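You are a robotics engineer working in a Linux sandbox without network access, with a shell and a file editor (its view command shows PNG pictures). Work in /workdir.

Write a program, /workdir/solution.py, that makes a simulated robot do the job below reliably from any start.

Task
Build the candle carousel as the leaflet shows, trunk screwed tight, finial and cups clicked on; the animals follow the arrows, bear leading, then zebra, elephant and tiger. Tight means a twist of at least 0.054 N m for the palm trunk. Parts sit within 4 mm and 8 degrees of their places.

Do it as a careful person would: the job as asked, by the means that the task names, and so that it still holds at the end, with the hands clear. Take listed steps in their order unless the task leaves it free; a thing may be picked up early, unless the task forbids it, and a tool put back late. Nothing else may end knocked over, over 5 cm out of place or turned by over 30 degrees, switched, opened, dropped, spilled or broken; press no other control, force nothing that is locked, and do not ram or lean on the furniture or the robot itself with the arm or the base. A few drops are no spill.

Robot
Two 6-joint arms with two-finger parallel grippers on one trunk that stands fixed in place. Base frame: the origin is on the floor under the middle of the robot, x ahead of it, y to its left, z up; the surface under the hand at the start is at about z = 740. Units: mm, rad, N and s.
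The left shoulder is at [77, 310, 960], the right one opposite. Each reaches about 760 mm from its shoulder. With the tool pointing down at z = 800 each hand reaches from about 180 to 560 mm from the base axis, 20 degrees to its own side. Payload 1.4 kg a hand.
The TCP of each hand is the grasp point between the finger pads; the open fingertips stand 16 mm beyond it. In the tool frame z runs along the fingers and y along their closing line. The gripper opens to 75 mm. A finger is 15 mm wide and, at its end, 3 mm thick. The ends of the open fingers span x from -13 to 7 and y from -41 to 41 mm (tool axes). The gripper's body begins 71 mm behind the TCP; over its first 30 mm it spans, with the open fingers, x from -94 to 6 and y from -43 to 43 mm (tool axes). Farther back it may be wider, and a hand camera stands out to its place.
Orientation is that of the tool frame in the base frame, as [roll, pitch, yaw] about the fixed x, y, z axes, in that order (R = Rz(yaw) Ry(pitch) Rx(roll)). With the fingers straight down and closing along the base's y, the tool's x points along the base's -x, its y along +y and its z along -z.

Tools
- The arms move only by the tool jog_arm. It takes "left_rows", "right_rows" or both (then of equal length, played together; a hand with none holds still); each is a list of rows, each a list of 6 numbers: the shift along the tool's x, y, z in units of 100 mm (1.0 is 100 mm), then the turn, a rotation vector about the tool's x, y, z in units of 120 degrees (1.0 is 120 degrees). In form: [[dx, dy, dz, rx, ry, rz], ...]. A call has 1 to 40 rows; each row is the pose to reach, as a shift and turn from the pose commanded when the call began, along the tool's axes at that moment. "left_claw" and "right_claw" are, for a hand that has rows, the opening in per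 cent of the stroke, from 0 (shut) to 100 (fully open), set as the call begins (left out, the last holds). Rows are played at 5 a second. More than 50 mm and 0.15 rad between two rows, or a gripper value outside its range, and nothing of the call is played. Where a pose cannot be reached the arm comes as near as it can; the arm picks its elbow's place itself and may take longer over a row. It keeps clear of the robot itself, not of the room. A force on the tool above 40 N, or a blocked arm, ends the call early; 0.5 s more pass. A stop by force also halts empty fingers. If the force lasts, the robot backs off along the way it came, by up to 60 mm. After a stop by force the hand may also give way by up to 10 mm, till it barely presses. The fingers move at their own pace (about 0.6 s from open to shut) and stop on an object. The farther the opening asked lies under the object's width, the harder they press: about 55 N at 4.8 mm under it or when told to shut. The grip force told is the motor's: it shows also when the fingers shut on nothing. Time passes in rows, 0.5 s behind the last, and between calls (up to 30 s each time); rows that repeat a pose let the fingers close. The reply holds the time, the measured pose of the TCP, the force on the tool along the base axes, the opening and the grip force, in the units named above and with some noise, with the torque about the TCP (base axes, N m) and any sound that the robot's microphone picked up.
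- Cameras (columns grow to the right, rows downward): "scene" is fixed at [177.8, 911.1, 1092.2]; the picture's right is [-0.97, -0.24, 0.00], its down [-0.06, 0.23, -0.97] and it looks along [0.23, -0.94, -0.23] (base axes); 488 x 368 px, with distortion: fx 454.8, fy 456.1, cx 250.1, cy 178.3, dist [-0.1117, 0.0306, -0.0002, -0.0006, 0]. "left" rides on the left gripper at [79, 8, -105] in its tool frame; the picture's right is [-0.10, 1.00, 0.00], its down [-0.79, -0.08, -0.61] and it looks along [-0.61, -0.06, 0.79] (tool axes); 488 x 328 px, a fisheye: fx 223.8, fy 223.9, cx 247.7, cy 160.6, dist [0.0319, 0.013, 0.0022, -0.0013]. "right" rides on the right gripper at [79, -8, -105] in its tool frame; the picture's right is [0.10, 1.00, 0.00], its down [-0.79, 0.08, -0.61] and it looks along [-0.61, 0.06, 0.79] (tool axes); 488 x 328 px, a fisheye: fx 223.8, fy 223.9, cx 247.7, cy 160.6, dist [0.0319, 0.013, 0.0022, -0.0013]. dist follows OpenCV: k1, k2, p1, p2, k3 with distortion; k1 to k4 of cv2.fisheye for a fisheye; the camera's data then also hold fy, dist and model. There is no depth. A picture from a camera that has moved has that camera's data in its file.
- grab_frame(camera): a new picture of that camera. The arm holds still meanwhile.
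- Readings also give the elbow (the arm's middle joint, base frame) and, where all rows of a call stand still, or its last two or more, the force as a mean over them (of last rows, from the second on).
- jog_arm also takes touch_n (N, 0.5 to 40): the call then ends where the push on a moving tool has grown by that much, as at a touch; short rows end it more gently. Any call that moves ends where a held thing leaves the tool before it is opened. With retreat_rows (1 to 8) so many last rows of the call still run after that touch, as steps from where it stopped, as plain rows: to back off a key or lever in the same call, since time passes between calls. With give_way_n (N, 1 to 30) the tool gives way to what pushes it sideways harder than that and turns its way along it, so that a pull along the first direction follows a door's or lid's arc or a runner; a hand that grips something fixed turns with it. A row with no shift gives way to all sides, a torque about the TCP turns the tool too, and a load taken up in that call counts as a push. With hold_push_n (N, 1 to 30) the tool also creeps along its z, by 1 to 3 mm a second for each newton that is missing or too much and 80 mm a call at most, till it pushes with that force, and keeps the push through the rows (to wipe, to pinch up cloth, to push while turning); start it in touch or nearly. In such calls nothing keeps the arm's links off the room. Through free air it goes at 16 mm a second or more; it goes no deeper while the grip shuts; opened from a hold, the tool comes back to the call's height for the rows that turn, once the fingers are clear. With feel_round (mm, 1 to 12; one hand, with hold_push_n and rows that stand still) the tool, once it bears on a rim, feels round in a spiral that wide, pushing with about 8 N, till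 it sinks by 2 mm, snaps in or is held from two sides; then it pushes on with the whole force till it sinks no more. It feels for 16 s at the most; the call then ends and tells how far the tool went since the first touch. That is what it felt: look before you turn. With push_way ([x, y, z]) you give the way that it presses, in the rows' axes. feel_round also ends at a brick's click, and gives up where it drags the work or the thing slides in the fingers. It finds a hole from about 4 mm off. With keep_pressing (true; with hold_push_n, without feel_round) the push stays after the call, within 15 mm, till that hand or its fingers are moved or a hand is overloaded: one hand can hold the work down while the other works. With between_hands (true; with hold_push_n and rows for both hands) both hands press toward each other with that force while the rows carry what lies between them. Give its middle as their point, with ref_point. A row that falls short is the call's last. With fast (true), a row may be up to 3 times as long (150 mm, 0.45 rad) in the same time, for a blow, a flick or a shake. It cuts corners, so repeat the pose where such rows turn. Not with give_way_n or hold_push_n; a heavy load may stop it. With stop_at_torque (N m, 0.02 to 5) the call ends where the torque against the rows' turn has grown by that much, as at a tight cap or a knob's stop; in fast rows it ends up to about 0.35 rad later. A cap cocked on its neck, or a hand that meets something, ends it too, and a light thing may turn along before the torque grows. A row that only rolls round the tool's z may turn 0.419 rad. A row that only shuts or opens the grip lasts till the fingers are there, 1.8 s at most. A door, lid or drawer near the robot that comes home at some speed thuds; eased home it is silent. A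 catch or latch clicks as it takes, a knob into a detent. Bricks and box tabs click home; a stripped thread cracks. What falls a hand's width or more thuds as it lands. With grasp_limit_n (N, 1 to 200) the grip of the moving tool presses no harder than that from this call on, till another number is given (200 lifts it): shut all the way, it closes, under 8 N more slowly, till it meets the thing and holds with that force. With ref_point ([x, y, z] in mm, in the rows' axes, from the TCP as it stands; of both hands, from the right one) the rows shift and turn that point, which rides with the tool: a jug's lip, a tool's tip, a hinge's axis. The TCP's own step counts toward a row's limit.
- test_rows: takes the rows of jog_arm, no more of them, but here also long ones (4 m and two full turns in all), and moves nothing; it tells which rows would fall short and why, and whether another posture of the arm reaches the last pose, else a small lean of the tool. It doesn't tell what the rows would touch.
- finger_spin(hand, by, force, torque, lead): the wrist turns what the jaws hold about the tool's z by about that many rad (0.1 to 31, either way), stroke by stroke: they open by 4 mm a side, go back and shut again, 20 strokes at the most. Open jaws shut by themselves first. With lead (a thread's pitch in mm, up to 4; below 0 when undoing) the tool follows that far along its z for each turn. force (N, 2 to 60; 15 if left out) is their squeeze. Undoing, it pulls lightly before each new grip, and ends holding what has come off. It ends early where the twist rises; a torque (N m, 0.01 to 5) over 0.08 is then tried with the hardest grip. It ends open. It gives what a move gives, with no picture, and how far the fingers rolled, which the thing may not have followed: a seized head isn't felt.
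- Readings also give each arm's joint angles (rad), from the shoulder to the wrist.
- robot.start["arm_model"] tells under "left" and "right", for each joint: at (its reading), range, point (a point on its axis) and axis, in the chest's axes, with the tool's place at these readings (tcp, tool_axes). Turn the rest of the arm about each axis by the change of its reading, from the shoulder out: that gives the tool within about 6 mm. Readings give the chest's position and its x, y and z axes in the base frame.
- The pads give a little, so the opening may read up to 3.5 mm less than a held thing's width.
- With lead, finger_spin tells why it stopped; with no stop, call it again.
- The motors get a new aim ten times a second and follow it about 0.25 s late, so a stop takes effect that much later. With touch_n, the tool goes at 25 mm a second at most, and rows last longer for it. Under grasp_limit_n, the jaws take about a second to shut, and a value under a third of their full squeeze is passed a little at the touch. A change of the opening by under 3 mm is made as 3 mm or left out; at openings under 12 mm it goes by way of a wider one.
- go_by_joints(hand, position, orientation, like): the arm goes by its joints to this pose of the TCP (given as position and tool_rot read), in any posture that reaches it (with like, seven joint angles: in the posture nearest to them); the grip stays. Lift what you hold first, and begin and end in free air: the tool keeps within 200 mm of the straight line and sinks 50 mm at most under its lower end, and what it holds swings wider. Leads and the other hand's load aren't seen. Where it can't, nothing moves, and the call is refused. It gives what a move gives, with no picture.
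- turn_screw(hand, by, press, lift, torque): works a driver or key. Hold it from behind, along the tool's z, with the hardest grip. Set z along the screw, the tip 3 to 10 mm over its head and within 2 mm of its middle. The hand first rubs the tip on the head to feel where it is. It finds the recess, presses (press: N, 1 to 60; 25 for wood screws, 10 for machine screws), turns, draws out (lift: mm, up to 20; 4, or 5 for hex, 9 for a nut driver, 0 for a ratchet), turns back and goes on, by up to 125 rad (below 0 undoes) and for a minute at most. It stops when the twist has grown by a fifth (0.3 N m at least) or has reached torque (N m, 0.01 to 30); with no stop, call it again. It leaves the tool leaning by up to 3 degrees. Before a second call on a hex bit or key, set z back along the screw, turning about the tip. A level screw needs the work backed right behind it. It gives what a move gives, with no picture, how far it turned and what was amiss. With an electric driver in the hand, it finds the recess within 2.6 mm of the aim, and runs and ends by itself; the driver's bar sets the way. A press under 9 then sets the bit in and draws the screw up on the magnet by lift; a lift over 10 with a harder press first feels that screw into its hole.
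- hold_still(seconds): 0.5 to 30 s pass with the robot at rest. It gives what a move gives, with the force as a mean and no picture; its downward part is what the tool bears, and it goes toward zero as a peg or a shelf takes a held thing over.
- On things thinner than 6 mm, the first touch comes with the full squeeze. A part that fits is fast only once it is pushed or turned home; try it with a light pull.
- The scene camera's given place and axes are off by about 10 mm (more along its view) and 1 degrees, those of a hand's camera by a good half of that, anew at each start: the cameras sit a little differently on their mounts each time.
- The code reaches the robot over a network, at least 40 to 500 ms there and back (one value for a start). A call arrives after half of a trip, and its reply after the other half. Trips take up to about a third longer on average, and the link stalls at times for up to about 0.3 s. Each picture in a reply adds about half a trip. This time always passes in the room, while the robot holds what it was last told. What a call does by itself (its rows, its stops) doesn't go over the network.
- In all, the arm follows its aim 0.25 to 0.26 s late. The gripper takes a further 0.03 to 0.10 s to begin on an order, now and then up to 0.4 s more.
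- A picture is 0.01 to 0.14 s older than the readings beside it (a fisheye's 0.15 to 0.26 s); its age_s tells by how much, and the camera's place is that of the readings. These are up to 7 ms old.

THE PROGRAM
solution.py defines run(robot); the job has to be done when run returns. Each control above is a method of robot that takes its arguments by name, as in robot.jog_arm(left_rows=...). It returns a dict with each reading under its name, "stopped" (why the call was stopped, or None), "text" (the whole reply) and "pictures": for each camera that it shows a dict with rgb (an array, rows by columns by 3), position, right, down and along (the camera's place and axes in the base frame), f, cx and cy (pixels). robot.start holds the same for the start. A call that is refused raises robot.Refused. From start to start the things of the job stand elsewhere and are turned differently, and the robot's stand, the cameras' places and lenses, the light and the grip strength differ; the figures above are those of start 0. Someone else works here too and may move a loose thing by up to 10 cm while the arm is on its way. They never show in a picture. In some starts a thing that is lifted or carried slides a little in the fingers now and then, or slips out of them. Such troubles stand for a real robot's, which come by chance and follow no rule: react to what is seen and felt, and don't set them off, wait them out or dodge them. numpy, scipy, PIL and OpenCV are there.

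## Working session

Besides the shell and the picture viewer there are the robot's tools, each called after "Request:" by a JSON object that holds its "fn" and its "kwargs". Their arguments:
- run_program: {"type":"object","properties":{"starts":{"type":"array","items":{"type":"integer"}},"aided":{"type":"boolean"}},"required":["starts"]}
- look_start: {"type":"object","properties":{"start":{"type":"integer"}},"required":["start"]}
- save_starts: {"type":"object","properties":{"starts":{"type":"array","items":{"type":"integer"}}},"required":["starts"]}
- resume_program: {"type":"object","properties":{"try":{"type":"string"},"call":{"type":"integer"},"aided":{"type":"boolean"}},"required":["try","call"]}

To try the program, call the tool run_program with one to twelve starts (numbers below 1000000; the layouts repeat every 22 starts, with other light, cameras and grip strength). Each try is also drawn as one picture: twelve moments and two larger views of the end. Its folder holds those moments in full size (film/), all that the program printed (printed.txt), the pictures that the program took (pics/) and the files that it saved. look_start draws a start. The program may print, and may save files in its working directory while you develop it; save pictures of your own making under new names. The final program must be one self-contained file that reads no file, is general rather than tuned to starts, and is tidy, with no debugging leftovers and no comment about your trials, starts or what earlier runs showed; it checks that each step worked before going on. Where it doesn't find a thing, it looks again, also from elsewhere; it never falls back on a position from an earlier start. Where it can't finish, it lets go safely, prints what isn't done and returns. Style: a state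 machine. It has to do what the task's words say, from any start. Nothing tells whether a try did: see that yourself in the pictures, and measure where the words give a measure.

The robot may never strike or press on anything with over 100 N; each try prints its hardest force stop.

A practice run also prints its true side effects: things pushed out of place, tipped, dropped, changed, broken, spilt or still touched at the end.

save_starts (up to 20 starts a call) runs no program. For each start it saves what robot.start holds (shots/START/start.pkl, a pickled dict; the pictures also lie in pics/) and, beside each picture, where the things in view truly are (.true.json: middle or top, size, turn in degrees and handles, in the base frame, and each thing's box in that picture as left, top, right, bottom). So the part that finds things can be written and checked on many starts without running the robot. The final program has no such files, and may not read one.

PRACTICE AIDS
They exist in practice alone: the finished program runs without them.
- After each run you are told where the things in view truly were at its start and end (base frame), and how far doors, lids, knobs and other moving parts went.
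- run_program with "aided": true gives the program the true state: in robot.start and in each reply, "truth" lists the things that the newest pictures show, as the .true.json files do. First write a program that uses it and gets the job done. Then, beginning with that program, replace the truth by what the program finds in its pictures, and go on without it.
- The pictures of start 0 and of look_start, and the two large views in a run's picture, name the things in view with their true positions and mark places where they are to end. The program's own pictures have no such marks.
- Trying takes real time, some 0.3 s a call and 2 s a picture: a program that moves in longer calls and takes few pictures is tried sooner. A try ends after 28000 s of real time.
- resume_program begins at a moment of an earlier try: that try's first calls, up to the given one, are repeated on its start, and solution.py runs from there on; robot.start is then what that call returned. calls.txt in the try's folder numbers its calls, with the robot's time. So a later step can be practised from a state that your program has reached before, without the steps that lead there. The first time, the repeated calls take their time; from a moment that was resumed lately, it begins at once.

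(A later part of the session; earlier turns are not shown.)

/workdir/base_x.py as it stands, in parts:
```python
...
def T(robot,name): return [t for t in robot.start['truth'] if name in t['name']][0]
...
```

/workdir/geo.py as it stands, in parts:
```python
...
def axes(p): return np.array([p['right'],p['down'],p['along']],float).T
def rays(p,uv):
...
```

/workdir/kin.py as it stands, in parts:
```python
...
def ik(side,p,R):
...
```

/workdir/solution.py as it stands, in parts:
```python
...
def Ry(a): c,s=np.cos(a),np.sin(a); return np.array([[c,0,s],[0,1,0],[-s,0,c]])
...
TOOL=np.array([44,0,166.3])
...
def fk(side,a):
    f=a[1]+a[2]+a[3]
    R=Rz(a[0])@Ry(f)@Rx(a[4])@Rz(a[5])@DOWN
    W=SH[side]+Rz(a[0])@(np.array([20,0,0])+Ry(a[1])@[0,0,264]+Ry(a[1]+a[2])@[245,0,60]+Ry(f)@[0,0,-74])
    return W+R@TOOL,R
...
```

```bash
cd /workdir; python3 - <<'E'
from kin import *
import pickle,cv2
np.set_printoptions(precision=2,suppress=True,linewidth=170)
L=pickle.load(open('runs/005_start8/log.pkl','rb'))
M=[r for r in L if 'cmd' in r]
p0=M[0]['cmd'][1]
for i,r in enumerate(M[:97]):
    if i>32 and i%2: continue
    pm=np.array(r['right_position']);Rm=Rot.from_euler('xyz',r['right_tool_rot']).as_matrix()
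    qm=ik('right',pm,Rm)[0]; qc=ik('right',*r['cmd'][1:])[0]
    print(r['cmd'][1]-p0,pm-p0,(qm-qc)*1000,r['right_contact_force'])
print('back')
for r in M[98:129:2]:
    pm=np.array(r['right_position']);Rm=Rot.from_euler('xyz',r['right_tool_rot']).as_matrix()
    qm=ik('right',pm,Rm)[0]; qc=ik('right',*r['cmd'][1:])[0]
    print(pm-p0,(qm-qc)*1000,r['right_contact_force'],r['right_moment'])
P=[r for r in L if r.get('tag')=='wide']
ims=[r['pictures']['right']['rgb'][:,:,::-1] for r in P[:12]]
cv2.imwrite('v/a.png',np.vstack([np.hstack(ims[i:i+4]) for i in range(0,12,4)]))
E
```

```text
[0. 0. 0.] [ 1.4 -0.8  2.4] [ -4.51   1.78 -12.86  11.6    3.02  -3.27] [-1.3, -0.1, -0.5]
[1.5 0.  0. ] [ 2.8 -0.5  1.9] [-3.78  0.48 -8.59  6.64  3.06 -3.01] [-0.8, -0.8, -0.4]
[3. 0. 0.] [ 4.2 -0.3  1.2] [-3.27  1.23 -7.02  4.32  2.97 -3.5 ] [-0.8, -0.5, -0.5]
[4.5 0.  0. ] [5.8 0.3 2.1] [-2.18 -0.21 -8.21  4.95  2.78 -4.58] [-0.4, -0.6, -0.4]
[6. 0. 0.] [6.9 0.5 1.9] [-1.4  -1.13 -5.79  3.45  2.65 -5.35] [-1.0, -0.6, -0.3]
[7.5 0.  0. ] [7.6 0.8 1.3] [-0.05 -3.03 -0.04 -0.4   2.42 -6.68] [-1.2, -0.9, -0.3]
[9. 0. 0.] [8.8 0.3 1.3] [-0.01 -3.02 -0.03  1.58  0.41 -6.71] [-1.2, -0.3, -0.5]
[10.5  0.   0. ] [10.6  1.   1.5] [ 1.12 -2.84 -1.16  0.53  0.57 -5.87] [-0.5, 0.2, 1.4]
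[12.  0.  0.] [11.4  1.9  2.5] [ 3.55 -4.81 -1.76  3.09  0.32 -7.28] [-1.5, -0.6, -0.2]
[10.5  0.   0. ] [10.9  1.5  2.2] [  1.84   0.75 -10.25   8.03   0.61  -5.59] [0.0, -0.2, 0.7]
[9. 0. 0.] [ 7.4  0.7 -1.2] [ 2.27  5.32 -4.3   7.52  0.84 -4.03] [-2.5, -1.6, -1.1]
[7.5 0.  0. ] [ 8.  -0.3 -1.2] [ -1.71  11.54 -15.13  12.14   1.35  -1.1 ] [0.5, 0.2, -0.3]
[6. 0. 0.] [ 5.9 -0.4 -2.7] [-2.   10.53 -7.21  5.24  3.74  1.16] [-1.7, -1.1, 0.1]
[4.5 0.  0. ] [ 3.6 -1.2 -2.1] [-2.08  5.35 -0.62  3.81  1.76  1.24] [2.3, 1.0, 0.0]
[3. 0. 0.] [ 3.1 -1.1 -2.8] [-2.85 12.1  -9.4   7.84  1.89  2.  ] [1.6, 0.1, -0.2]
[1.5 0.  0. ] [ 1.3 -1.6 -3.5] [-3.53 10.77 -4.18  3.95  2.18  3.65] [1.8, -0.1, -0.9]
[0. 0. 0.] [-0.2 -2.4 -3.2] [-5.12  8.98 -2.25  3.81  2.46  5.22] [0.4, 0.6, -0.7]
[-1.5  0.   0. ] [-1.8 -1.  -3.5] [-3.   11.48 -5.28  4.34  4.13  3.12] [2.4, 1.5, 0.4]
[-3.  0.  0.] [-2.7 -1.5 -3.4] [-4.59 12.65 -7.65  5.54  4.4   4.69] [2.2, 2.0, -0.4]
[-4.5  0.   0. ] [-4.4 -1.  -3. ] [-3.42 12.35 -8.72  6.9   4.23  3.53] [1.3, 0.7, -0.3]
[-6.  0.  0.] [-6.4 -1.4 -2.8] [-3.73  7.58 -1.33  2.28  4.29  3.84] [3.0, 1.5, 0.0]
[-7.5  0.   0. ] [-8.5 -1.3 -3.1] [-2.95  7.91 -0.59  3.2   4.18  3.06] [1.1, -0.8, 0.2]
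[-9.  0.  0.] [-9.  -1.4 -2.8] [-4.17 10.96 -6.99  6.54  4.4   4.26] [0.4, 0.9, 0.6]
[-10.5   0.    0. ] [-10.8  -2.   -2.8] [-5.09  8.8  -3.25  4.96  4.56  5.16] [2.0, 1.5, -0.2]
[-12.   0.   0.] [-12.3  -1.3  -3.3] [-3.69 10.61 -4.23  4.11  4.35  3.79] [3.0, 1.0, 0.3]
[-10.5   0.    0. ] [-12.6  -1.6  -3.7] [-2.46  5.16  6.67 -0.33  4.14  2.57] [-0.3, 0.0, -0.2]
[-9.  0.  0.] [-12.3  -1.7  -3.6] [-1.43  0.59 14.01 -3.09  3.96  1.56] [0.5, 0.9, -0.3]
[-7.5  0.   0. ] [-7.6 -0.2  0.2] [-1.69 -2.41  3.28 -2.36  3.56 -0.14] [-1.9, -1.2, -0.7]
[-6.  0.  0.] [-6.7  0.3  0.3] [-0.08 -7.72 11.89 -9.66  3.25 -1.72] [-0.4, -1.2, -0.4]
[-4.5  0.   0. ] [-4.8  0.5  0.6] [-0.08 -6.28  8.23 -7.44  3.25 -1.72] [-1.6, -0.6, -0.5]
[-3.  0.  0.] [-3.1  1.   0.2] [ 0.71 -5.22  8.09 -9.36  3.11 -2.5 ] [-1.8, 0.2, 0.5]
[-1.5  0.   0. ] [-2.3  1.1  0.8] [ 1.6  -8.27 10.88 -9.09  2.96 -3.38] [-0.8, -0.2, -0.1]
[0. 0. 0.] [-1.3  2.2  1.4] [ 4.26 -7.76  7.57 -5.3   2.5  -6.  ] [-3.8, -1.9, 0.7]
[0. 3. 0.] [0.2 3.7 1.6] [-0.12 -6.21  4.13 -4.41  3.61  0.29] [-1.1, -0.4, 0.9]
[0. 6. 0.] [1.3 5.8 1. ] [-2.97 -2.19 -0.31 -3.    4.09  3.1 ] [-1.2, -0.3, 0.1]
[0. 9. 0.] [1.1 8.6 1. ] [-3.15 -3.36  1.72 -3.89  4.09  3.28] [-2.7, -1.7, 0.0]
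[ 0. 12.  0.] [ 1.3 11.2  1.6] [-4.82 -7.18  5.91 -7.32  6.3   4.94] [-1.4, -0.8, -0.1]
[0. 9. 0.] [ 2.  10.2  1.8] [-1.71 -0.83 -5.91 -1.83  5.42 -0.09] [0.1, 0.0, 0.5]
[0. 6. 0.] [0.7 7.6 0.3] [ 0.37  3.79 -7.77  2.44  5.36 -1.18] [3.5, 2.4, 1.1]
[0. 3. 0.] [-0.2  4.4 -1.3] [ 0.83  8.86 -9.92  6.55  5.18 -2.63] [1.0, 0.0, 0.9]
[0. 0. 0.] [-2.1  0.6 -2.5] [ 2.26  6.67 -1.13  4.98  2.09 -3.05] [-0.3, 0.4, -0.6]
[ 0. -3.  0.] [-2.3 -1.1 -2.4] [ 4.61  8.16 -4.08  6.44  2.32 -7.33] [0.4, 0.5, -0.6]
[ 0. -6.  0.] [-0.8 -5.2 -3. ] [ 1.72 10.31 -5.31  3.53  0.74 -4.47] [2.9, 2.3, -0.9]
[ 0. -9.  0.] [-0.3 -8.5 -3.1] [ 0.66 11.71 -7.26  4.09  0.87 -3.42] [1.2, 0.7, -0.5]
[  0. -12.   0.] [ -1.  -11.8  -1.6] [ 1.1   6.92 -5.15  6.76 -0.26 -3.85] [-1.0, 0.5, -0.2]
[ 0. -9.  0.] [ -1.7 -10.3  -2. ] [-1.15  2.21  4.53  1.81  0.66  1.33] [0.2, 0.2, 0.6]
[ 0. -6.  0.] [-0.2 -7.2  0.1] [-2.06 -3.43  5.46 -2.5  -0.01  2.19] [1.6, 1.2, 1.6]
[ 0. -3.  0.] [ 0.8 -3.2  1.4] [-1.77 -4.38  1.75 -2.83  1.97  1.9 ] [-1.8, -1.4, -0.8]
[0. 0. 0.] [ 0.2 -0.8  2. ] [ -2.36 -10.36   9.57  -6.67   2.05   2.49] [-3.2, -1.8, 0.1]
[0. 0. 3.] [ 1.  -0.3  4.3] [-2.16 -6.75  6.23 -7.95  2.01  2.29] [-1.0, -0.3, -0.6]
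[0. 0. 6.] [ 1.2 -0.2  7.1] [-2.15 -2.54 -0.16 -2.77  2.01  2.28] [-0.9, -0.9, 0.2]
[0. 0. 9.] [ 1.3 -0.5  9. ] [-2.84  0.41 -0.71 -3.16  2.12  2.96] [-1.3, 0.6, 0.1]
[ 0.  0. 12.] [-0.7 -0.9  9.6] [-1.64 -0.53 10.66 -8.59  2.08  2.77] [-1.2, 0.3, -0.8]
[0. 0. 9.] [-0.7 -0.6  9.3] [-1.05 -2.46  3.    1.    1.97  2.18] [-0.3, -0.2, -1.2]
[0. 0. 6.] [ 0.6 -0.3  9.1] [-1.76 -4.85 -4.35  5.73  1.93  1.9 ] [-0.8, -0.8, 0.5]
[0. 0. 3.] [1.5 0.4 7. ] [ -1.26  -3.2  -10.84   8.57   1.85   1.4 ] [-0.5, 0.0, 0.1]
[0. 0. 0.] [1.2 0.1 4. ] [-1.56 -5.03 -7.72  7.29  1.9   1.7 ] [1.1, 0.1, -0.3]
[ 0.  0. -3.] [1.2 0.5 0.8] [-0.77 -5.25 -6.56  5.34  1.76  0.92] [-0.5, -0.7, 0.7]
[ 0.  0. -6.] [ 0.7  0.2 -3.3] [-0.87 -5.56 -1.52  1.62  1.78  1.02] [0.3, 0.6, 1.2]
[ 0.  0. -9.] [ 1.3  0.6 -6.2] [-0.67 -2.84 -6.64  4.01  1.74  0.82] [0.4, -1.3, 0.6]
[  0.   0. -12.] [ 1.   0.5 -9.1] [-0.94 -2.34 -7.92  6.8   2.79  1.09] [0.1, 0.2, 0.0]
[ 0.  0. -9.] [ 0.6  0.3 -9.5] [-1.31  1.86 -1.16 -2.16  3.85  1.45] [-1.0, 0.0, 0.0]
[ 0.  0. -6.] [ 0.2 -0.3 -8.7] [-2.13  2.83  6.23 -9.52  3.82  1.28] [1.3, 0.0, -0.2]
[ 0.  0. -3.] [-0.5 -0.9 -6.4] [-2.67  6.88  2.15 -2.49  3.73  0.82] [0.3, 0.5, -0.4]
[0. 0. 0.] [-0.2 -0.4 -4.7] [-1.94 11.23 -0.04 -3.66  3.78  1.09] [-0.4, -0.2, 0.6]
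back
[1.2 1.1 1.7] [ -1.23 -10.95  11.86 -16.41   4.53  -5.5 ] [-0.2, -1.1, 0.2] [-0.01, 0.03, -0.01]
[1.5 0.5 1.7] [ 2.79 -2.87 -2.02 -2.59 -8.34  1.35] [-0.4, -0.9, 0.3] [-0.02, -0.01, 0.0]
[ 3.  -0.8  0.6] [-3.76  3.52 -8.54 -0.44 -3.14 -3.02] [-1.2, -0.4, -0.6] [0.02, -0.05, -0.02]
[ 2.6 -1.  -0.5] [-4.08  1.81 -1.08 -7.19 -1.73 -0.74] [-3.6, -2.6, 0.1] [0.03, -0.02, -0.03]
[ 1.9 -0.5 -0.4] [-3.36  6.1  -8.87  2.32  2.55  5.44] [-3.7, -2.1, -0.5] [0.03, -0.01, 0.05]
[-1.1 -2.5 -4.9] [-3.21  5.32 11.03 -7.81 -0.7   5.3 ] [-1.7, -1.0, -1.0] [0.0, -0.04, 0.02]
[-0.5 -0.1  0.3] [  1.44   6.34 -12.05  14.27  -4.63  -6.18] [1.3, 1.4, 0.1] [-0.02, -0.02, 0.0]
[-0.7 -2.1 -4.1] [-5.98  8.67  1.99 -0.11  7.11  3.11] [1.7, 0.9, -0.2] [0.01, 0.02, -0.01]
[1.8 0.6 1.8] [ 0.55 -4.67  0.65 -6.41 -4.95 -7.26] [-0.3, -0.5, 0.3] [0.04, -0.02, -0.03]
[1.  0.  4.8] [  0.34  -3.71 -13.24  14.48  -3.62  -0.17] [-1.1, -0.7, -0.2] [0.0, -0.03, -0.03]
[-1.1 -1.6 -1.9] [-2.55  5.7  -1.91  6.76  2.53  5.65] [0.1, -0.6, -0.8] [0.02, -0.01, 0.01]
[1.  0.6 2.4] [-2.63 -3.22 -4.28  2.04  7.74  0.79] [1.0, 1.3, 0.1] [0.0, 0.0, -0.05]
[-1.1  0.5 -1.9] [-0.35  2.46  3.59 -2.52  6.68  0.51] [-0.1, 0.9, -0.9] [0.02, 0.01, -0.01]
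[-2.5 -0.9 -1.5] [-2.4   4.44 -1.3  10.43  9.33  4.51] [1.5, 0.4, -0.1] [-0.01, 0.05, 0.05]
[-2.1  2.  -1.2] [ 4.14  7.9  -8.56 11.2   5.76  1.02] [0.9, 0.6, -0.6] [-0.01, 0.01, 0.05]
[ 0.1  2.4 -1.7] [  1.63  11.25 -12.37   5.68   9.02   2.51] [3.6, 1.0, -0.6] [0.05, -0.02, 0.03]
```

View /workdir/v/a.png

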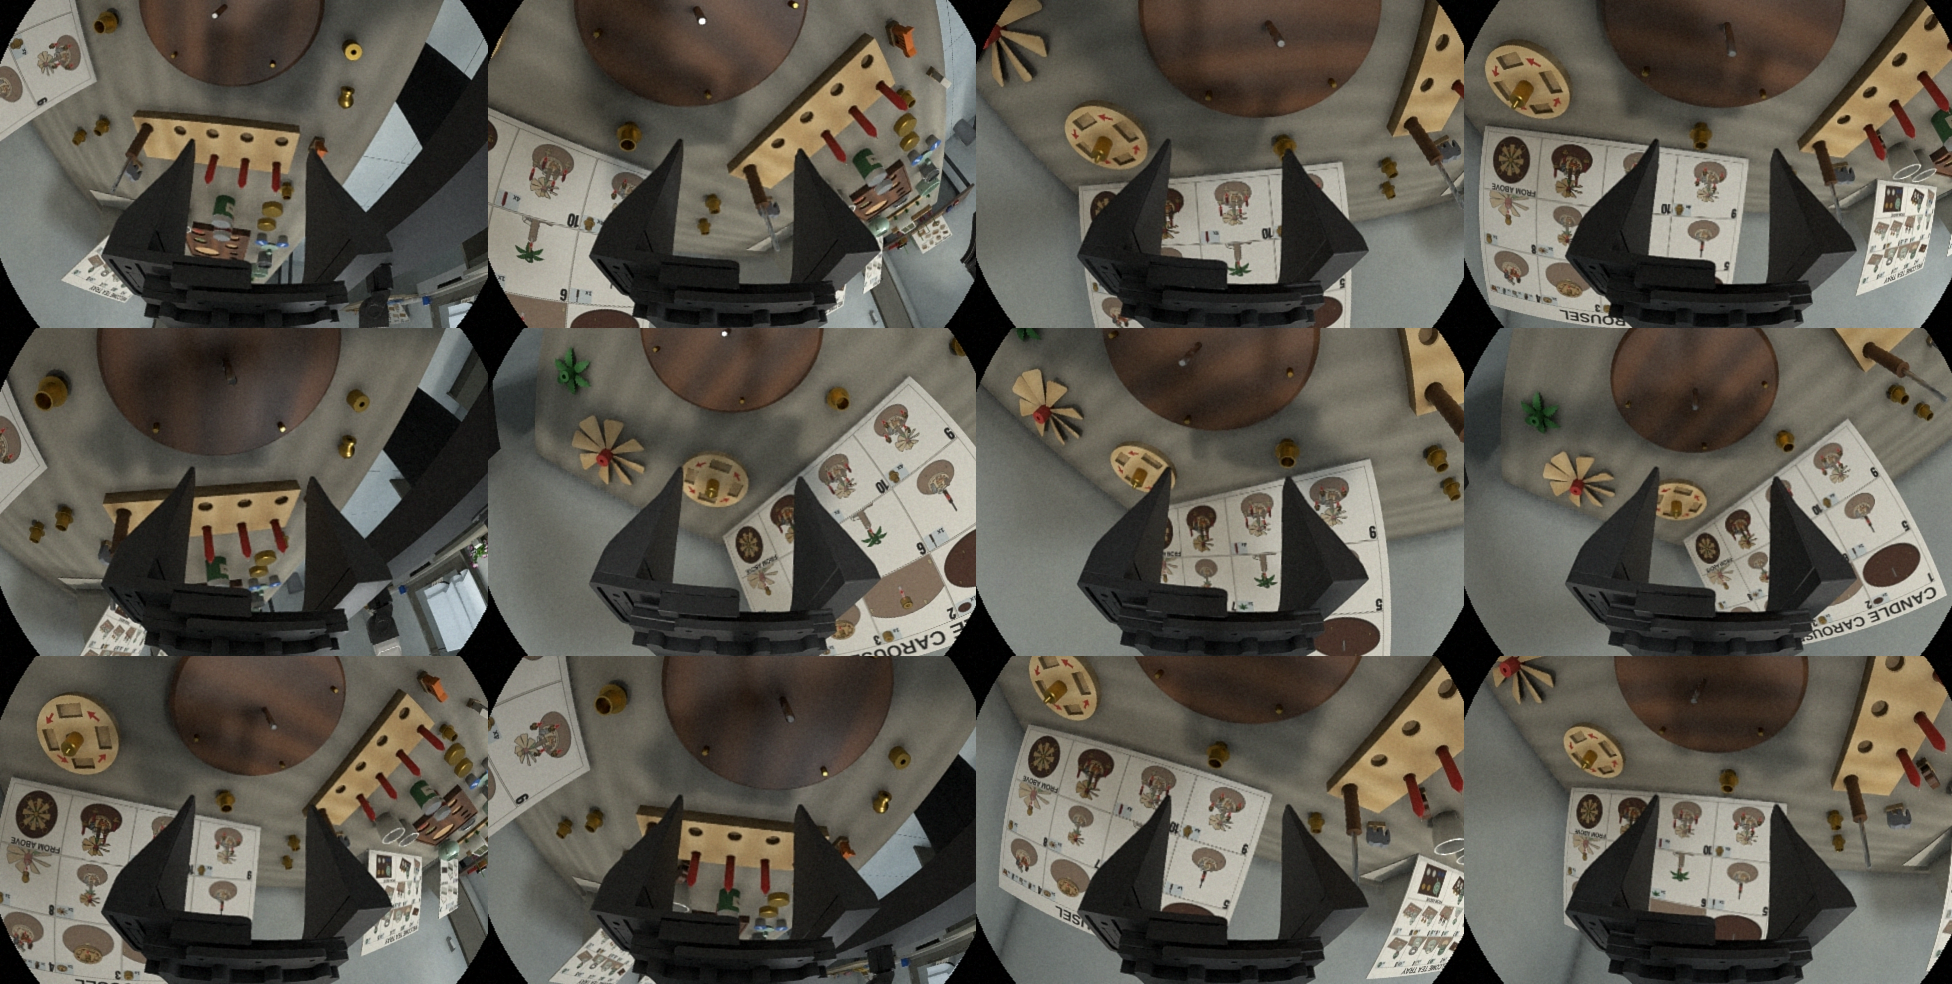

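```bash
cd /workdir; cat > ba.py <<'E'
from kin import *
import geo,pickle,cv2,sys
np.set_printoptions(precision=2,suppress=True,linewidth=170)
def gripmask(ims):
    g=np.array([cv2.GaussianBlur(i,(0,0),1).max(2) for i in ims]); m=(np.percentile(g,85,axis=0)<60).astype(np.uint8)
    return cv2.dilate(m,np.ones((9,9)))==0
def skew(v):
    z=np.zeros(len(v)); return np.stack([z,-v[:,2],v[:,1],v[:,2],z,-v[:,0],-v[:,1],v[:,0],z],1).reshape(-1,3,3)
def tracks(pics,mask):
    sift=cv2.SIFT_create(contrastThreshold=0.02,enable_precise_upscale=True)
    F=[]
    for p in pics:
        g=cv2.cvtColor(p['rgb'],cv2.COLOR_RGB2GRAY)
        k,d=sift.detectAndCompute(g,mask.astype(np.uint8)); uv=np.array([x.pt for x in k]); sz=np.array([x.size for x in k])
        ok=sz<10
        F.append((uv[ok],d[ok],geo.rays(p,uv[ok])))
    par={}
    def find(x):
        while par.setdefault(x,x)!=x: par[x]=par[par[x]]; x=par[x]
        return x
    bf=cv2.BFMatcher()
    for i in range(len(pics)):
        for j in range(i):
            m=[a for a,b in bf.knnMatch(F[i][1],F[j][1],k=2) if a.distance<0.65*b.distance]
            b=pics[i]['position']-pics[j]['position']
            for a in m:
                u,v=F[i][2][a.queryIdx],F[j][2][a.trainIdx]
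                if np.linalg.norm(u-v)>0.1+np.linalg.norm(b)/150: continue
                n=np.cross(b,u)
                if np.linalg.norm(b)>15 and abs(n@v)/np.linalg.norm(n)>0.08: continue
                par[find((i,a.queryIdx))]=find((j,a.trainIdx))
    G={}
    for x in list(par): G.setdefault(find(x),[]).append(x)
    obs=[];X=[]
    for t in G.values():
        cs=[i for i,_ in t]
        t=[x for x in t if cs.count(x[0])==1]
        if len(t)<4: continue
        o=np.array([pics[i]['position'] for i,_ in t]); d=np.array([F[i][2][k] for i,k in t])
        Pm=np.eye(3)-d[:,:,None]*d[:,None]; A=Pm.sum(0)
        if np.linalg.eigvalsh(A)[0]<0.01: continue
        x=np.linalg.solve(A,np.einsum('nij,nj->i',Pm,o)); v=x-o; v/=np.linalg.norm(v,axis=1)[:,None]
        if np.median(np.linalg.norm(v-d,axis=1))>0.05 or x[2]<700: continue
        for (i,k) in t: obs.append((i,len(X),*(F[i][2][k]@geo.axes(pics[i]))))
        X.append(x)
    return np.array(obs),np.array(X)
def adjust(C,Rs,obs,X,its=25):
    ci=obs[:,0].astype(int); pi=obs[:,1].astype(int); d=obs[:,2:]; C0=C.copy(); n=len(C)
    for it in range(its):
        v=X[pi]-C[ci]; r=np.linalg.norm(v,axis=1); u=v/r[:,None]; w=np.einsum('nij,nj->ni',Rs[ci],d)
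        e=(u-w)*224; en=np.linalg.norm(e,axis=1); s=max(0.5,6*0.7**it); W=1/(1+(en/s)**2)**2
        Jx=(np.eye(3)-u[:,:,None]*u[:,None])/r[:,None,None]*224; Jc=np.concatenate([-Jx,skew(w)*224],2)
        U=np.zeros((n,6,6));V=np.zeros((len(X),3,3))+1e-6*np.eye(3);B=np.zeros((n,6,len(X),3));gc=np.zeros((n,6));gx=np.zeros((len(X),3))
        np.add.at(U,ci,np.einsum('n,nij,nik->njk',W,Jc,Jc)); np.add.at(V,pi,np.einsum('n,nij,nik->njk',W,Jx,Jx))
        B[ci,:,pi,:]=np.einsum('n,nij,nik->njk',W,Jc,Jx)
        np.add.at(gc,ci,np.einsum('n,nij,ni->nj',W,Jc,e)); np.add.at(gx,pi,np.einsum('n,nij,ni->nj',W,Jx,e))
        Vi=np.linalg.inv(V); B=B.reshape(6*n,-1,3); BV=np.einsum('apj,pjk->apk',B,Vi).reshape(6*n,-1); B=B.reshape(6*n,-1)
        S=-BV@B.T
        for i in range(n): S[6*i:6*i+6,6*i:6*i+6]+=U[i]+np.diag([1e-3]*3+[1]*3); gc[i,:3]+=1e-3*(C[i]-C0[i])
        dc=-np.linalg.solve(S,gc.ravel()-BV@gx.ravel()); dx=-np.einsum('pjk,pk->pj',Vi,gx+(B.T@dc).reshape(-1,3)); dc=dc.reshape(n,6)
        C=C+dc[:,:3]; Rs=Rot.from_rotvec(dc[:,3:]).as_matrix()@Rs; X=X+dx
    print('obs',len(obs),'pts',len(X),'median err',np.median(en),'inl',(en<1).mean())
    return C,Rs,X,np.bincount(ci[en<1],minlength=n),en
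if __name__=='__main__':
    run=sys.argv[1]; L=[r for r in pickle.load(open(run+'/log.pkl','rb')) if 'tag' in r]
    pics=[r['pictures']['right'] for r in L]
    obs,X=tracks(pics,gripmask([r['pictures']['right']['rgb'] for r in L if r['tag']=='wide']))
    C=np.array([p['position'] for p in pics]); Rs=Rot.from_matrix(np.array([geo.axes(p) for p in pics])).as_matrix()
    C1,R1,X,cnt,en=adjust(C,Rs,obs,X)
    pickle.dump((C,Rs,C1,R1,X,cnt,obs,en),open(run+'/ba.pkl','wb'))
    for i,r in enumerate(L):
        if i%2==0: print(r['tag'],cnt[i],C1[i]-C[i],np.degrees(Rot.from_matrix(R1[i]@Rs[i].T).as_rotvec()))
E
time python3 ba.py runs/005_start8; python3 ba.py runs/005_start18 | head -1
```

```text
obs 16688 pts 964 median err 0.20082828144866616 inl 0.8700862895493768
small 253 [ 0.24 -0.51  0.6 ] [ 1.03  1.27 -1.7 ]
small 275 [-0.45  0.13  0.58] [ 1.03  1.27 -1.47]
small 248 [ 0.06 -0.98  0.52] [ 1.02  1.32 -1.68]
small 246 [ 0.82 -0.32  0.24] [ 0.99  1.33 -1.68]
small 271 [0.15 0.27 0.68] [ 0.98  1.27 -1.43]
small 259 [ 0.7  -1.47  0.64] [ 0.96  1.3  -1.64]
small 251 [-0.3   0.45  0.55] [ 0.97  1.33 -1.5 ]
small 265 [-0.75  1.16  0.72] [ 1.03  1.26 -1.46]
small 288 [ 0.55 -0.76  0.56] [ 0.99  1.24 -1.67]
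small 266 [ 0.23 -0.72  0.03] [ 1.    1.28 -1.65]
small 281 [ 0.23 -0.93  0.42] [ 0.99  1.27 -1.65]
small 276 [ 0.53 -1.02  1.62] [ 1.03  1.18 -1.66]
small 252 [ 0.57 -0.71  0.62] [ 1.01  1.3  -1.6 ]
back 265 [-0.26  0.11  0.62] [ 0.91  1.24 -1.44]
back 267 [ 0.27 -0.9   0.64] [ 1.    1.23 -1.71]
back 247 [ 0.26 -0.89  0.59] [ 0.97  1.28 -1.68]
back 241 [ 0.39 -0.92  0.51] [ 1.05  1.32 -1.69]
back 295 [0.02 0.35 0.57] [ 0.91  1.22 -1.48]
back 258 [-0.02  0.54  0.54] [ 0.99  1.28 -1.44]
back 249 [ 0.21 -0.7   0.32] [ 1.04  1.34 -1.68]
back 263 [ 0.12 -0.04  0.49] [ 1.03  1.29 -1.47]
wide 110 [-0.19 -2.3  -0.17] [ 1.02  1.14 -1.65]
wide 227 [-0.56 -0.59 -0.42] [ 0.65  1.15 -1.26]
wide 128 [-5.68  3.53  2.03] [ 1.36  0.87 -1.7 ]
wide 133 [-1.86  2.43 -1.45] [ 0.51  1.28 -1.37]
wide 85 [ 3.65 -3.45 -2.82] [ 0.72  1.7  -1.72]
wide 125 [ 0.8  -1.87 -0.58] [ 0.32  1.57 -1.52]
wide 131 [-3.11  5.11  2.21] [ 1.27  1.01 -1.64]
wide 75 [-1.71 -0.94 -1.1 ] [ 1.46  1.28 -1.66]
wide 194 [ 4.98 -0.07 -1.82] [-0.16  1.53 -1.18]
wide 86 [-1.07  1.44  1.29] [ 0.73  1.14 -1.68]
wide 142 [-3.92  4.8   0.82] [ 1.2   1.01 -1.61]
wide 70 [0.46 2.3  1.48] [ 0.41  1.58 -1.63]
wide 190 [-5.03  3.84  0.96] [ 1.63  0.57 -1.96]
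wide 109 [ 0.78 -2.4  -0.32] [ 0.93  1.28 -1.85]
wide 88 [ 3.17  2.39 -3.28] [-0.12  1.52 -1.53]
obs 18143 pts 1016 median err 0.17092177363191907 inl 0.8981425343107534
real	0m23.100s
user	0m35.974s
sys	0m0.765s
```

```bash
cd /workdir; cat > fitm.py <<'E'
from ba import *
from scipy.optimize import least_squares
run=sys.argv[1]
L=[r for r in pickle.load(open(run+'/log.pkl','rb')) if 'tag' in r]
C,Rs,C1,R1,X,cnt,obs,en=pickle.load(open(run+'/ba.pkl','rb'))
Q=[];E=[];M=[]
for r,c,R in zip(L,C,Rs):
    d=r['reading']; pm=np.array(d['right_position']);Rm=Rot.from_euler('xyz',d['right_tool_rot']).as_matrix()
    M.append(np.r_[Rm.T@(c-pm),Rot.from_matrix(Rm.T@R).as_rotvec()])
M=np.array(M); print(M.mean(0),M.std(0)*[1,1,1,1e3,1e3,1e3]); mp=M.mean(0)[:3]; mR=Rot.from_rotvec(M.mean(0)[3:]).as_matrix()
for r,c,R in zip(L,C,Rs):
    Rt=R@mR.T; q=ik('right',c-Rt@mp,Rt)[0]; Q.append(q); E.append(ik('right',*r['reading']['cmd'][1:])[0]-q)
Q=np.array(Q);E=np.array(E)
def grav(q):
    def U(a):
        p,R=fk('right',a); W=p-R@TOOL
        el=Ry(a[1])@[0,0,264]; wr=el+Ry(a[1]+a[2])@[245,0,60]
        return 9.81e-3*(1.5*el[2]/2+1.0*(el[2]+wr[2])/2+0.8*W[2]+0.7*(W+R@[0,0,70])[2])
    return np.array([(U(q+1e-4*e)-U(q-1e-4*e))/2e-4 for e in np.eye(6)])
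G=np.array([grav(q) for q in Q])
def res(x,use):
    x=x*use
    o=[]
    for i in range(len(Q)):
        q=Q[i]+x[:6]*1e-3+x[19:25]*1e-3*np.tanh(E[i]/2e-3)+x[25:31]*1e-3*(G[i]-G.mean(0))+x[31:37]*1e-3*(Q[i]-Q.mean(0))
        p,R=fk('right',q); c=p+R@(mp+x[6:9]); R=R@Rot.from_rotvec(x[9:12]*1e-3).as_matrix()@mR
        Gr=Rot.from_rotvec(x[15:18]*1e-3).as_matrix(); c2=Gr@(C1[i]-C1.mean(0))*(1+x[18]*1e-3)+C1.mean(0)+x[12:15]
        o.append(np.r_[c-c2,Rot.from_matrix(R@(Gr@R1[i]).T).as_rotvec()*200])
    return np.r_[np.ravel(o),x*0.01]
for name,k in (('offsets',19),('backlash',25),('grav',31),('gain',37)):
    use=np.arange(37)<k
    s=least_squares(res,np.zeros(37),args=(use,),method='lm'); r=s.fun[:-37].reshape(-1,6)
    print(name,'rms',r.std(0),'wide',r[-30:].std(0)); x=s.x
    print('  q',x[:6],'cam',x[6:12],'world',x[12:19],'\n  bl',x[19:25],'grav',x[25:31],'gain',x[31:])
E
python3 fitm.py runs/005_start8; python3 fitm.py runs/005_start18; ls -l --time-style=full-iso runs/005_start*/{solution.py,log.pkl}
```

```text
[  79.2    -7.99 -104.67   -0.53   -0.48    1.42] [0.3  0.33 0.28 1.31 1.27 0.85]
offsets rms [0.39 0.61 0.3  0.26 0.27 0.43] wide [0.47 0.59 0.36 0.37 0.38 0.52]
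  q [-21.05  -4.48   0.24  36.01  35.84   6.2 ] cam [ 4.62 -3.97  0.77 -2.67 -3.41 -5.76] world [ -4.76 -11.9    2.72   3.48  18.72  24.11  36.75] 
  bl [0. 0. 0. 0. 0. 0.] grav [0. 0. 0. 0. 0. 0.] gain [0. 0. 0. 0. 0. 0.]
backlash rms [0.3  0.42 0.24 0.23 0.24 0.3 ] wide [0.4  0.43 0.31 0.33 0.35 0.39]
  q [-21.21  -2.51  -3.34  37.17  34.81   6.52] cam [ 4.32 -3.84  0.12 -2.7  -3.75 -6.11] world [ -4.07 -11.73   3.45   2.97  17.66  24.32  36.  ] 
  bl [-2.09 -0.48 -0.03 -0.21 -0.8  -0.75] grav [0. 0. 0. 0. 0. 0.] gain [0. 0. 0. 0. 0. 0.]
grav rms [0.32 0.42 0.22 0.18 0.17 0.29] wide [0.42 0.45 0.27 0.22 0.23 0.38]
  q [-21.49  -2.    -5.17  44.21  35.01   6.81] cam [ 4.34 -3.79  0.82 -2.94 -5.34 -6.38] world [ -4.63 -12.07   3.53   1.35  21.76  24.62  35.52] 
  bl [-2.06 -0.54  0.03 -0.12 -0.73 -0.72] grav [ 0.   -0.76  0.61 -7.58 -8.64  0.  ] gain [0. 0. 0. 0. 0. 0.]
gain rms [0.3  0.41 0.21 0.14 0.18 0.28] wide [0.4  0.42 0.25 0.17 0.25 0.36]
  q [-21.28  -5.01  -3.84  48.24  35.32   6.6 ] cam [ 3.81 -3.73  0.71 -2.59 -5.91 -6.16] world [ -5.11 -12.13   4.89   0.55  23.55  24.35  29.82] 
  bl [-2.   -0.55  0.06 -0.06 -0.72 -0.52] grav [  0.    -2.42   2.3   -0.94 -10.06   0.  ] gain [ -2.76 -16.56  -8.72 -13.69  -0.37  -0.93]
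[  79.39   -7.82 -104.72   -0.53   -0.48    1.42] [0.21 0.24 0.22 1.04 0.91 0.78]
offsets rms [0.4  0.68 0.36 0.26 0.27 0.41] wide [0.52 0.79 0.5  0.37 0.4  0.44]
  q [ -2.07   4.97   5.62 -20.41 -24.17  -4.88] cam [-1.48 -1.78  1.43  5.87  2.97  5.09] world [  4.23  -1.9   -5.11 -12.44  -7.09   3.15 -12.83] 
  bl [0. 0. 0. 0. 0. 0.] grav [0. 0. 0. 0. 0. 0.] gain [0. 0. 0. 0. 0. 0.]
backlash rms [0.35 0.5  0.31 0.24 0.25 0.26] wide [0.49 0.62 0.45 0.33 0.37 0.29]
  q [ -2.38   7.24   2.87 -19.66 -24.37  -4.58] cam [-1.64 -1.67  1.41  5.68  2.84  4.78] world [  4.79  -1.7   -5.27 -12.5   -6.99   3.51 -13.59] 
  bl [-2.12 -0.39 -0.17 -0.45 -0.58 -0.55] grav [0. 0. 0. 0. 0. 0.] gain [0. 0. 0. 0. 0. 0.]
grav rms [0.32 0.49 0.26 0.2  0.18 0.26] wide [0.43 0.62 0.36 0.23 0.25 0.29]
  q [ -2.78   7.32   1.54  -9.37 -24.28  -4.24] cam [-1.66 -1.6   2.54  5.21  0.07  4.45] world [  3.79  -2.29  -5.32 -14.94  -0.68   3.98 -14.73] 
  bl [-2.1  -0.54 -0.26 -0.45 -0.54 -0.5 ] grav [  0.    -1.14   1.45 -10.22 -17.58   0.  ] gain [0. 0. 0. 0. 0. 0.]
gain rms [0.31 0.48 0.25 0.19 0.18 0.26] wide [0.43 0.6  0.35 0.23 0.26 0.29]
  q [ -2.72   7.08   1.03  -5.89 -24.05  -4.38] cam [-2.36 -1.53  2.35  5.33 -0.73  4.58] world [  3.9   -2.15  -4.53 -15.64   1.22   3.82 -20.42] 
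  bl [-2.05 -0.53 -0.23 -0.41 -0.53 -0.47] grav [ 0.   -1.53  1.15 -3.67 -7.28  0.  ] gain [ -6.01  -7.83  -6.56 -10.14  -6.7    0.42]
-rw-r--r-- 1 agent agent 34988692 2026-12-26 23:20:57.985693223 +0000 runs/005_start18/log.pkl
-rw-r--r-- 1 agent agent     4856 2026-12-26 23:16:18.663454204 +0000 runs/005_start18/solution.py
-rw-r--r-- 1 agent agent 34988833 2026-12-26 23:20:54.313693068 +0000 runs/005_start8/log.pkl
-rw-r--r-- 1 agent agent     4856 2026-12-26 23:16:18.991154708 +0000 runs/005_start8/solution.py
```

```bash
cd /workdir; python3 -c "import matplotlib; print(matplotlib.__version__)"; cat >> fitm.py <<'E'
use=np.arange(37)<31; x=least_squares(res,np.zeros(37),args=(use,),method='lm').x; x[19:25]=0
r=res(x,use)[:-37].reshape(-1,6)
for i in range(0,41):
    d=L[i]['reading']; pm=np.array(d['right_position']);Rm=Rot.from_euler('xyz',d['right_tool_rot']).as_matrix()
    print(i,'E',E[i]*1e3,'yawres %.1f'%(-r[i,5]*5),'drift',(Q[i]-ik('right',pm,Rm)[0])*1e3)
E
python3 fitm.py runs/005_start18 | tail -41
```

```text
0 E [  2.66   7.83 -13.79   0.81  -1.97   6.06] yawres -2.7 drift [ 0.01 -1.5   2.52 -1.38 -0.75 -0.87]
1 E [-0.68  9.58 -8.5   5.96 -1.24  7.29] yawres -0.5 drift [-0.78  0.36 -0.82  0.89  0.96 -0.02]
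2 E [-1.67  6.88 -2.83  3.35 -0.24  7.41] yawres 1.8 drift [ 0.5  -0.52  0.52  0.07 -0.13 -0.42]
3 E [ 2.1  -7.54  3.16 -5.86 -1.25  2.04] yawres -0.1 drift [-0.36 -1.03  1.76 -1.02  0.04  0.12]
4 E [ 3.44 -8.42  2.04 -3.61 -1.71 -1.34] yawres -1.4 drift [-0.09  1.54 -1.71  1.63 -0.31 -1.05]
5 E [  3.4  -10.22   3.22  -4.75  -2.73  -2.42] yawres -1.9 drift [-0.64 -1.15  2.93 -2.57  0.74  0.64]
6 E [ 3.07 -7.63  0.22 -2.04 -3.71 -2.16] yawres -1.7 drift [-0.75  1.04 -0.7   0.62 -0.23  0.81]
7 E [ 0.6   6.34 -6.5   7.57 -2.84  3.2 ] yawres 1.2 drift [ 0.55  0.02 -0.44  0.51 -0.18 -0.48]
8 E [-2.69  5.22 -2.03  3.76 -2.06  7.77] yawres 2.0 drift [ 0.31  1.   -1.43  0.98 -0.36 -1.57]
9 E [ 3.18  6.62 -3.59  3.84 -3.94 -1.89] yawres -1.6 drift [-0.08 -0.06 -0.08  0.79  0.08 -0.26]
10 E [ 2.83  7.14 -6.47  6.47 -5.83 -1.9 ] yawres -1.6 drift [-0.44 -1.78  1.36 -0.11  0.16  0.42]
11 E [-2.55 -1.85  2.31 -0.09 -4.29  7.76] yawres 2.2 drift [ 0.15 -0.51 -0.52  0.23 -0.04 -0.54]
12 E [-1.28 -6.63  1.27 -3.5  -2.03  6.39] yawres 2.1 drift [ 0.37  0.04 -1.02  1.33 -0.79 -1.61]
13 E [-0.54 -4.6  -1.94 -2.76  0.24  6.11] yawres 2.1 drift [ 0.61  2.5  -1.4   1.67 -0.62  0.65]
14 E [ 1.41 -5.75  1.09 -5.59  2.18  4.06] yawres 1.8 drift [ 0.03 -1.1   0.7   0.16  0.54  1.31]
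15 E [ 3.59  1.56 -5.43 -0.59 -0.04 -2.72] yawres -1.8 drift [ 0.23 -0.47  0.65 -1.25  0.2  -0.14]
16 E [ 4.6   5.58 -2.96  2.59 -2.1  -3.28] yawres -2.1 drift [-0.61  0.09 -0.85  1.03 -0.03  0.26]
17 E [ 2.83 -1.04 -6.83  5.65 -1.99 -1.46] yawres -1.9 drift [-0.13  1.07 -1.56  1.18  0.09 -0.28]
18 E [ 2.27 -6.88 -4.84  6.27 -2.07 -1.2 ] yawres -1.8 drift [-0.16  0.66 -0.43  0.69  0.26  0.04]
19 E [ 2.92 -1.2   5.2  -5.92 -2.19 -1.2 ] yawres -1.0 drift [-0.29  0.03  0.02  0.35  0.3  -0.47]
20 E [ 2.12  3.51  7.56 -8.84 -1.65 -1.06] yawres -1.3 drift [ 1.01  0.14 -0.56 -0.32 -0.32 -1.1 ]
21 E [ 1.34  6.03  2.55 -5.5  -1.8  -1.21] yawres -1.7 drift [-0.19  0.47  0.21 -0.29  0.18  1.  ]
22 E [ 1.45  7.47  0.65 -5.98 -1.86 -1.16] yawres -1.6 drift [ 0.04 -0.09  0.26 -0.83  0.35  1.59]
23 E [ 0.87 -0.73 -3.96  2.74 -1.7  -0.74] yawres -1.3 drift [-0.44  1.09 -2.13  1.46  0.01  0.24]
24 E [ 1.23 -7.34 -3.94  3.28 -2.1  -0.79] yawres -1.0 drift [-0.06 -1.26  2.48 -1.75  0.61  1.54]
25 E [ 1.72  9.38 -7.16  3.57 -4.38  4.21] yawres -2.5 drift [-0.31 -0.55  0.26 -0.02  1.44 -0.75]
26 E [-1.97  5.23  2.28 -1.14  9.73 -3.25] yawres 2.4 drift [-0.42  0.5  -0.8   1.41  0.22 -0.37]
27 E [ 2.22  8.96 -5.89  5.8   3.9   3.03] yawres -2.9 drift [-0.62  0.13  2.32 -2.9   2.5   1.22]
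28 E [  3.79  16.96 -14.63  10.75   1.07   4.3 ] yawres -2.9 drift [ 0.13 -0.36  0.91 -1.17 -0.69 -0.36]
29 E [ 0.39  8.34 -1.34 -0.1  -2.88 -4.9 ] yawres -1.8 drift [ 0.19 -0.44  2.64 -1.64  0.47  0.32]
30 E [ -0.45 -12.73   7.62  -2.14   3.6    0.45] yawres -1.4 drift [-1.29  0.33 -2.81  1.18  0.07  0.22]
31 E [-3.74 -5.89  9.63 -7.28  3.9   6.97] yawres 0.7 drift [-0.48  0.18 -0.29  0.07  0.9   0.07]
32 E [  2.19 -12.83   7.71  -7.91  -4.74  -2.85] yawres -1.6 drift [-1.27  1.35 -1.13  0.28  0.95  1.88]
33 E [-1.4   6.44 -9.84 12.96  3.33  4.51] yawres 2.2 drift [ 0.45 -0.63  1.61 -2.08 -1.01 -0.71]
34 E [-3.54  5.7  -2.05 -4.22  7.16 -1.55] yawres 0.8 drift [-0.12  0.17 -0.88  1.73 -0.64  1.14]
35 E [ -1.61  -3.69 -14.7    6.94  -3.66   2.33] yawres -2.1 drift [-0.37 -1.85  1.81 -1.03  0.5   0.56]
36 E [-5.64  6.19 -7.68  6.47 -6.04  4.82] yawres 2.0 drift [ 0.87  1.08 -1.71  1.16  0.3  -0.19]
37 E [-3.04  3.16 -9.76  2.71 -3.9   6.88] yawres 1.4 drift [-2.32 -2.07  0.8  -0.33  1.69  1.3 ]
38 E [ 3.63 -4.68 -0.92 -2.1  -7.33 -6.02] yawres -1.5 drift [ 1.83  1.55 -0.29  0.89  0.62 -0.41]
39 E [-4.45 -7.52  0.74 -2.02 -5.55 -4.06] yawres 2.9 drift [ 0.57 -0.55  0.7   0.12 -0.76 -0.06]
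40 E [ -0.83 -10.72   2.15   5.55  -6.49  -3.77] yawres 3.0 drift [-0.93 -1.66  2.69 -1.54  1.49  1.5 ]Traceback (most recent call last):
  File "<string>", line 1, in <module>
    import matplotlib; print(matplotlib.__version__)
    ^^^^^^^^^^^^^^^^^
ModuleNotFoundError: No module named 'matplotlib'
```

```bash
cd /workdir; mkdir -p src; cat > src/a_kin.py <<'E'
import re

import cv2
import numpy as np
from scipy import ndimage
from scipy.spatial.transform import Rotation

cv2.setNumThreads(1)

# ---------------------------------------------------------------- geometry

UP = np.array([0.0, 0.0, 1.0])
DOWN = np.diag([-1.0, 1.0, -1.0])
TABLE = 740.0


def rot_x(a):
    c, s = np.cos(a), np.sin(a)
    return np.array([[1, 0, 0], [0, c, -s], [0, s, c]])


def rot_y(a):
    c, s = np.cos(a), np.sin(a)
    return np.array([[c, 0, s], [0, 1, 0], [-s, 0, c]])


def rot_z(a):
    c, s = np.cos(a), np.sin(a)
    return np.array([[c, -s, 0], [s, c, 0], [0, 0, 1]])


def turn(vector):
    return Rotation.from_rotvec(vector).as_matrix()


def turn_between(a, b):
    """The rotation vector, in base axes, that takes orientation a to b."""
    return Rotation.from_matrix(b @ a.T).as_rotvec()


def wrap(angle, period=2 * np.pi):
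    return (angle + period / 2) % period - period / 2


def norm(v):
    return np.linalg.norm(v, axis=-1)


def unit(v):
    return v / np.maximum(norm(v), 1e-9)[..., None]


def heading(angle):
    return np.array([np.cos(angle), np.sin(angle), 0.0])


def bearing(v):
    return np.arctan2(v[1], v[0])


def skew(v):
    o = np.zeros(len(v))
    return np.stack([o, -v[:, 2], v[:, 1], v[:, 2], o, -v[:, 0], -v[:, 1], v[:, 0], o], 1).reshape(-1, 3, 3)


def tool_axes(yaw, pitch, roll=0.0):
    """Fingers down, swung forward by pitch and facing yaw (rad)."""
    return rot_z(yaw) @ rot_y(-pitch) @ rot_x(roll) @ DOWN


# -------------------------------------------------------------- kinematics

SIDES = ("right", "left")
SHOULDER = {"right": np.array([60.0, -300.0, 960.0]), "left": np.array([60.0, 300.0, 960.0])}
UPPER_ARM, FOREARM, FOREARM_BEND, WRIST_LINK = 264.0, np.hypot(245, 60), np.arctan2(245, 60), 74.0
WRIST_TO_TCP = np.array([44.0, 0.0, 166.3])
JOINT_LOW = np.array([-2.5, -1.535, -1.535, -3.106, -1.535, -2.059])
JOINT_HIGH = np.array([2.5, 2.059, 1.483, -0.035, 1.535, 2.059])


def chain(side, q):
    """Joint origins, joint axes, TCP and tool axes for six joint angles."""
    swing = rot_z(q[0])
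    pitch_axis = swing[:, 1]
    link = swing @ rot_y(q[1] + q[2] + q[3])
    shoulder = SHOULDER[side] + 20 * swing[:, 0]
    elbow = shoulder + UPPER_ARM * (swing @ rot_y(q[1]))[:, 2]
    hinge = elbow + FOREARM * (swing @ rot_y(q[1] + q[2] + FOREARM_BEND))[:, 2]
    wrist = hinge - WRIST_LINK * link[:, 2]
    axes = link @ rot_x(q[4]) @ rot_z(q[5]) @ DOWN
    return (np.array([SHOULDER[side], shoulder, elbow, hinge, wrist, wrist]),
            np.array([UP, pitch_axis, pitch_axis, pitch_axis, link[:, 0], -axes[:, 2]]),
            wrist + axes @ WRIST_TO_TCP, axes)


def forward(side, q):
    return chain(side, q)[2:]


def jacobian(side, q, point=None):
    """Shift of a point that rides with the tool, and its turn, for each joint."""
    origins, joint_axes, tcp, _ = chain(side, q)
    return np.vstack([np.cross(joint_axes, (tcp if point is None else point) - origins).T, joint_axes.T])


def inverse(side, position, axes):
    """Joint angles for poses, with the reach (mm) and joint travel (rad) left over."""
    wrist = position - axes @ WRIST_TO_TCP - SHOULDER[side]
    q0 = np.arctan2(wrist[..., 1], wrist[..., 0])
    c, s = np.cos(q0)[..., None], np.sin(q0)[..., None]
    m = axes @ DOWN
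    ahead, across = c * m[..., 0, :] + s * m[..., 1, :], c * m[..., 1, :] - s * m[..., 0, :]
    lean = np.arctan2(ahead[..., 2], m[..., 2, 2])
    x = np.hypot(wrist[..., 0], wrist[..., 1]) - 20 + WRIST_LINK * np.sin(lean)
    z = wrist[..., 2] + WRIST_LINK * np.cos(lean)
    span = np.hypot(x, z)
    bend = np.arccos(np.clip((span ** 2 - UPPER_ARM ** 2 - FOREARM ** 2) / (2 * UPPER_ARM * FOREARM), -1, 1))
    q1 = np.arctan2(x, z) - np.arctan2(FOREARM * np.sin(bend), UPPER_ARM + FOREARM * np.cos(bend))
    q2 = bend - FOREARM_BEND
    q = np.stack([q0, q1, q2, lean - q1 - q2, np.arcsin(np.clip(-across[..., 2], -1, 1)),
                  np.arctan2(across[..., 0], across[..., 1])], -1)
    return q, UPPER_ARM + FOREARM - span, np.minimum(q - JOINT_LOW, JOINT_HIGH - q).min(-1)


def holding_torques(side, q):
    """Rough torques (N m) with which the joints bear the arm's weight."""
    origins, joint_axes, tcp, axes = chain(side, q)
    masses = ((1.5, origins[1:3].mean(0), 2), (1.0, origins[2:4].mean(0), 3),
              (0.8, origins[4], 4), (0.7, origins[4] + 70 * axes[:, 2], 6))
    torques = np.zeros(6)
    for mass, centre, joints in masses:
        torques[:joints] += 9.81e-3 * mass * np.cross(joint_axes, centre - origins)[:joints, 2]
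    return torques
E
python3 - <<'E'
import sys; sys.path.insert(0,'/workdir/src')
from a_kin import *
import pickle
np.set_printoptions(precision=4,suppress=True,linewidth=170)
for side in SIDES:
  M=[]
  for s in range(40):
    d=pickle.load(open(f'/workdir/shots/{s}/start.pkl','rb')); p=d['pictures'][side]; q=d['arm_model'][side]['at']
    sg=1 if side=='right' else -1
    a=np.array([sg*q[0],q[1],q[3]-np.pi/2,q[4]-np.pi/2,-sg*(q[5]-np.pi/2),-sg*q[6]])
    t,R=forward(side,a); assert np.abs(inverse(side,t,R)[0]-a).max()<1e-6
    Rc=np.array([p['right'],p['down'],p['along']]).T
    M.append(np.r_[R.T@(p['position']-t),Rotation.from_matrix(R.T@Rc).as_rotvec()])
  M=np.array(M); print(side,M.mean(0),M.std(0))
# stiffness regression
L=[r for s in (8,18) for r in pickle.load(open(f'/workdir/runs/005_start{s}/log.pkl','rb')) if 'cmd' in r]
E=[];T=[]
for r in L:
    q=r['right_joint angles']; a=np.array([q[0],q[1],q[3]-np.pi/2,q[4]-np.pi/2,-(q[5]-np.pi/2),-q[6]])
    J=jacobian('right',a); T.append(J[:3].T@np.array(r['right_contact_force'])*1e-3+J[3:].T@np.array(r['right_moment'])); E.append(inverse('right',*r['cmd'][1:])[0]-a)
E=np.array(E);T=np.array(T)
for j in range(6): print(j,np.polyfit(E[:,j],T[:,j],1),np.corrcoef(E[:,j],T[:,j])[0,1],E[:,j].std(),T[:,j].std())
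E
```

```text
right [  79.2266   -7.7209 -104.6504   -0.5336   -0.4841    1.4153] [0.2696 0.2132 0.2671 0.0007 0.0012 0.0009]
left [  79.2841    7.8026 -105.189    -0.4966   -0.5476    1.6016] [0.4864 0.4595 0.3875 0.0008 0.0012 0.0009]
0 [-3.7621 -0.0091] -0.05088803633731043 0.0027255558515338913 0.20149502510218398
1 [3.2241 0.0385] 0.08041524325916205 0.007189803962446487 0.2882598769107464
2 [-25.8469   0.0468] -0.3351798680048634 0.00661724270327922 0.510278445913373
3 [21.1081  0.0416] 0.3435102369645111 0.0060382253832587645 0.37103838929402894
4 [-0.7273 -0.0065] -0.03349243305636597 0.0038069528441530887 0.08266593461773336
5 [-1.7844  0.0061] -0.1749359247261396 0.00410824697077299 0.04190518208278738
```

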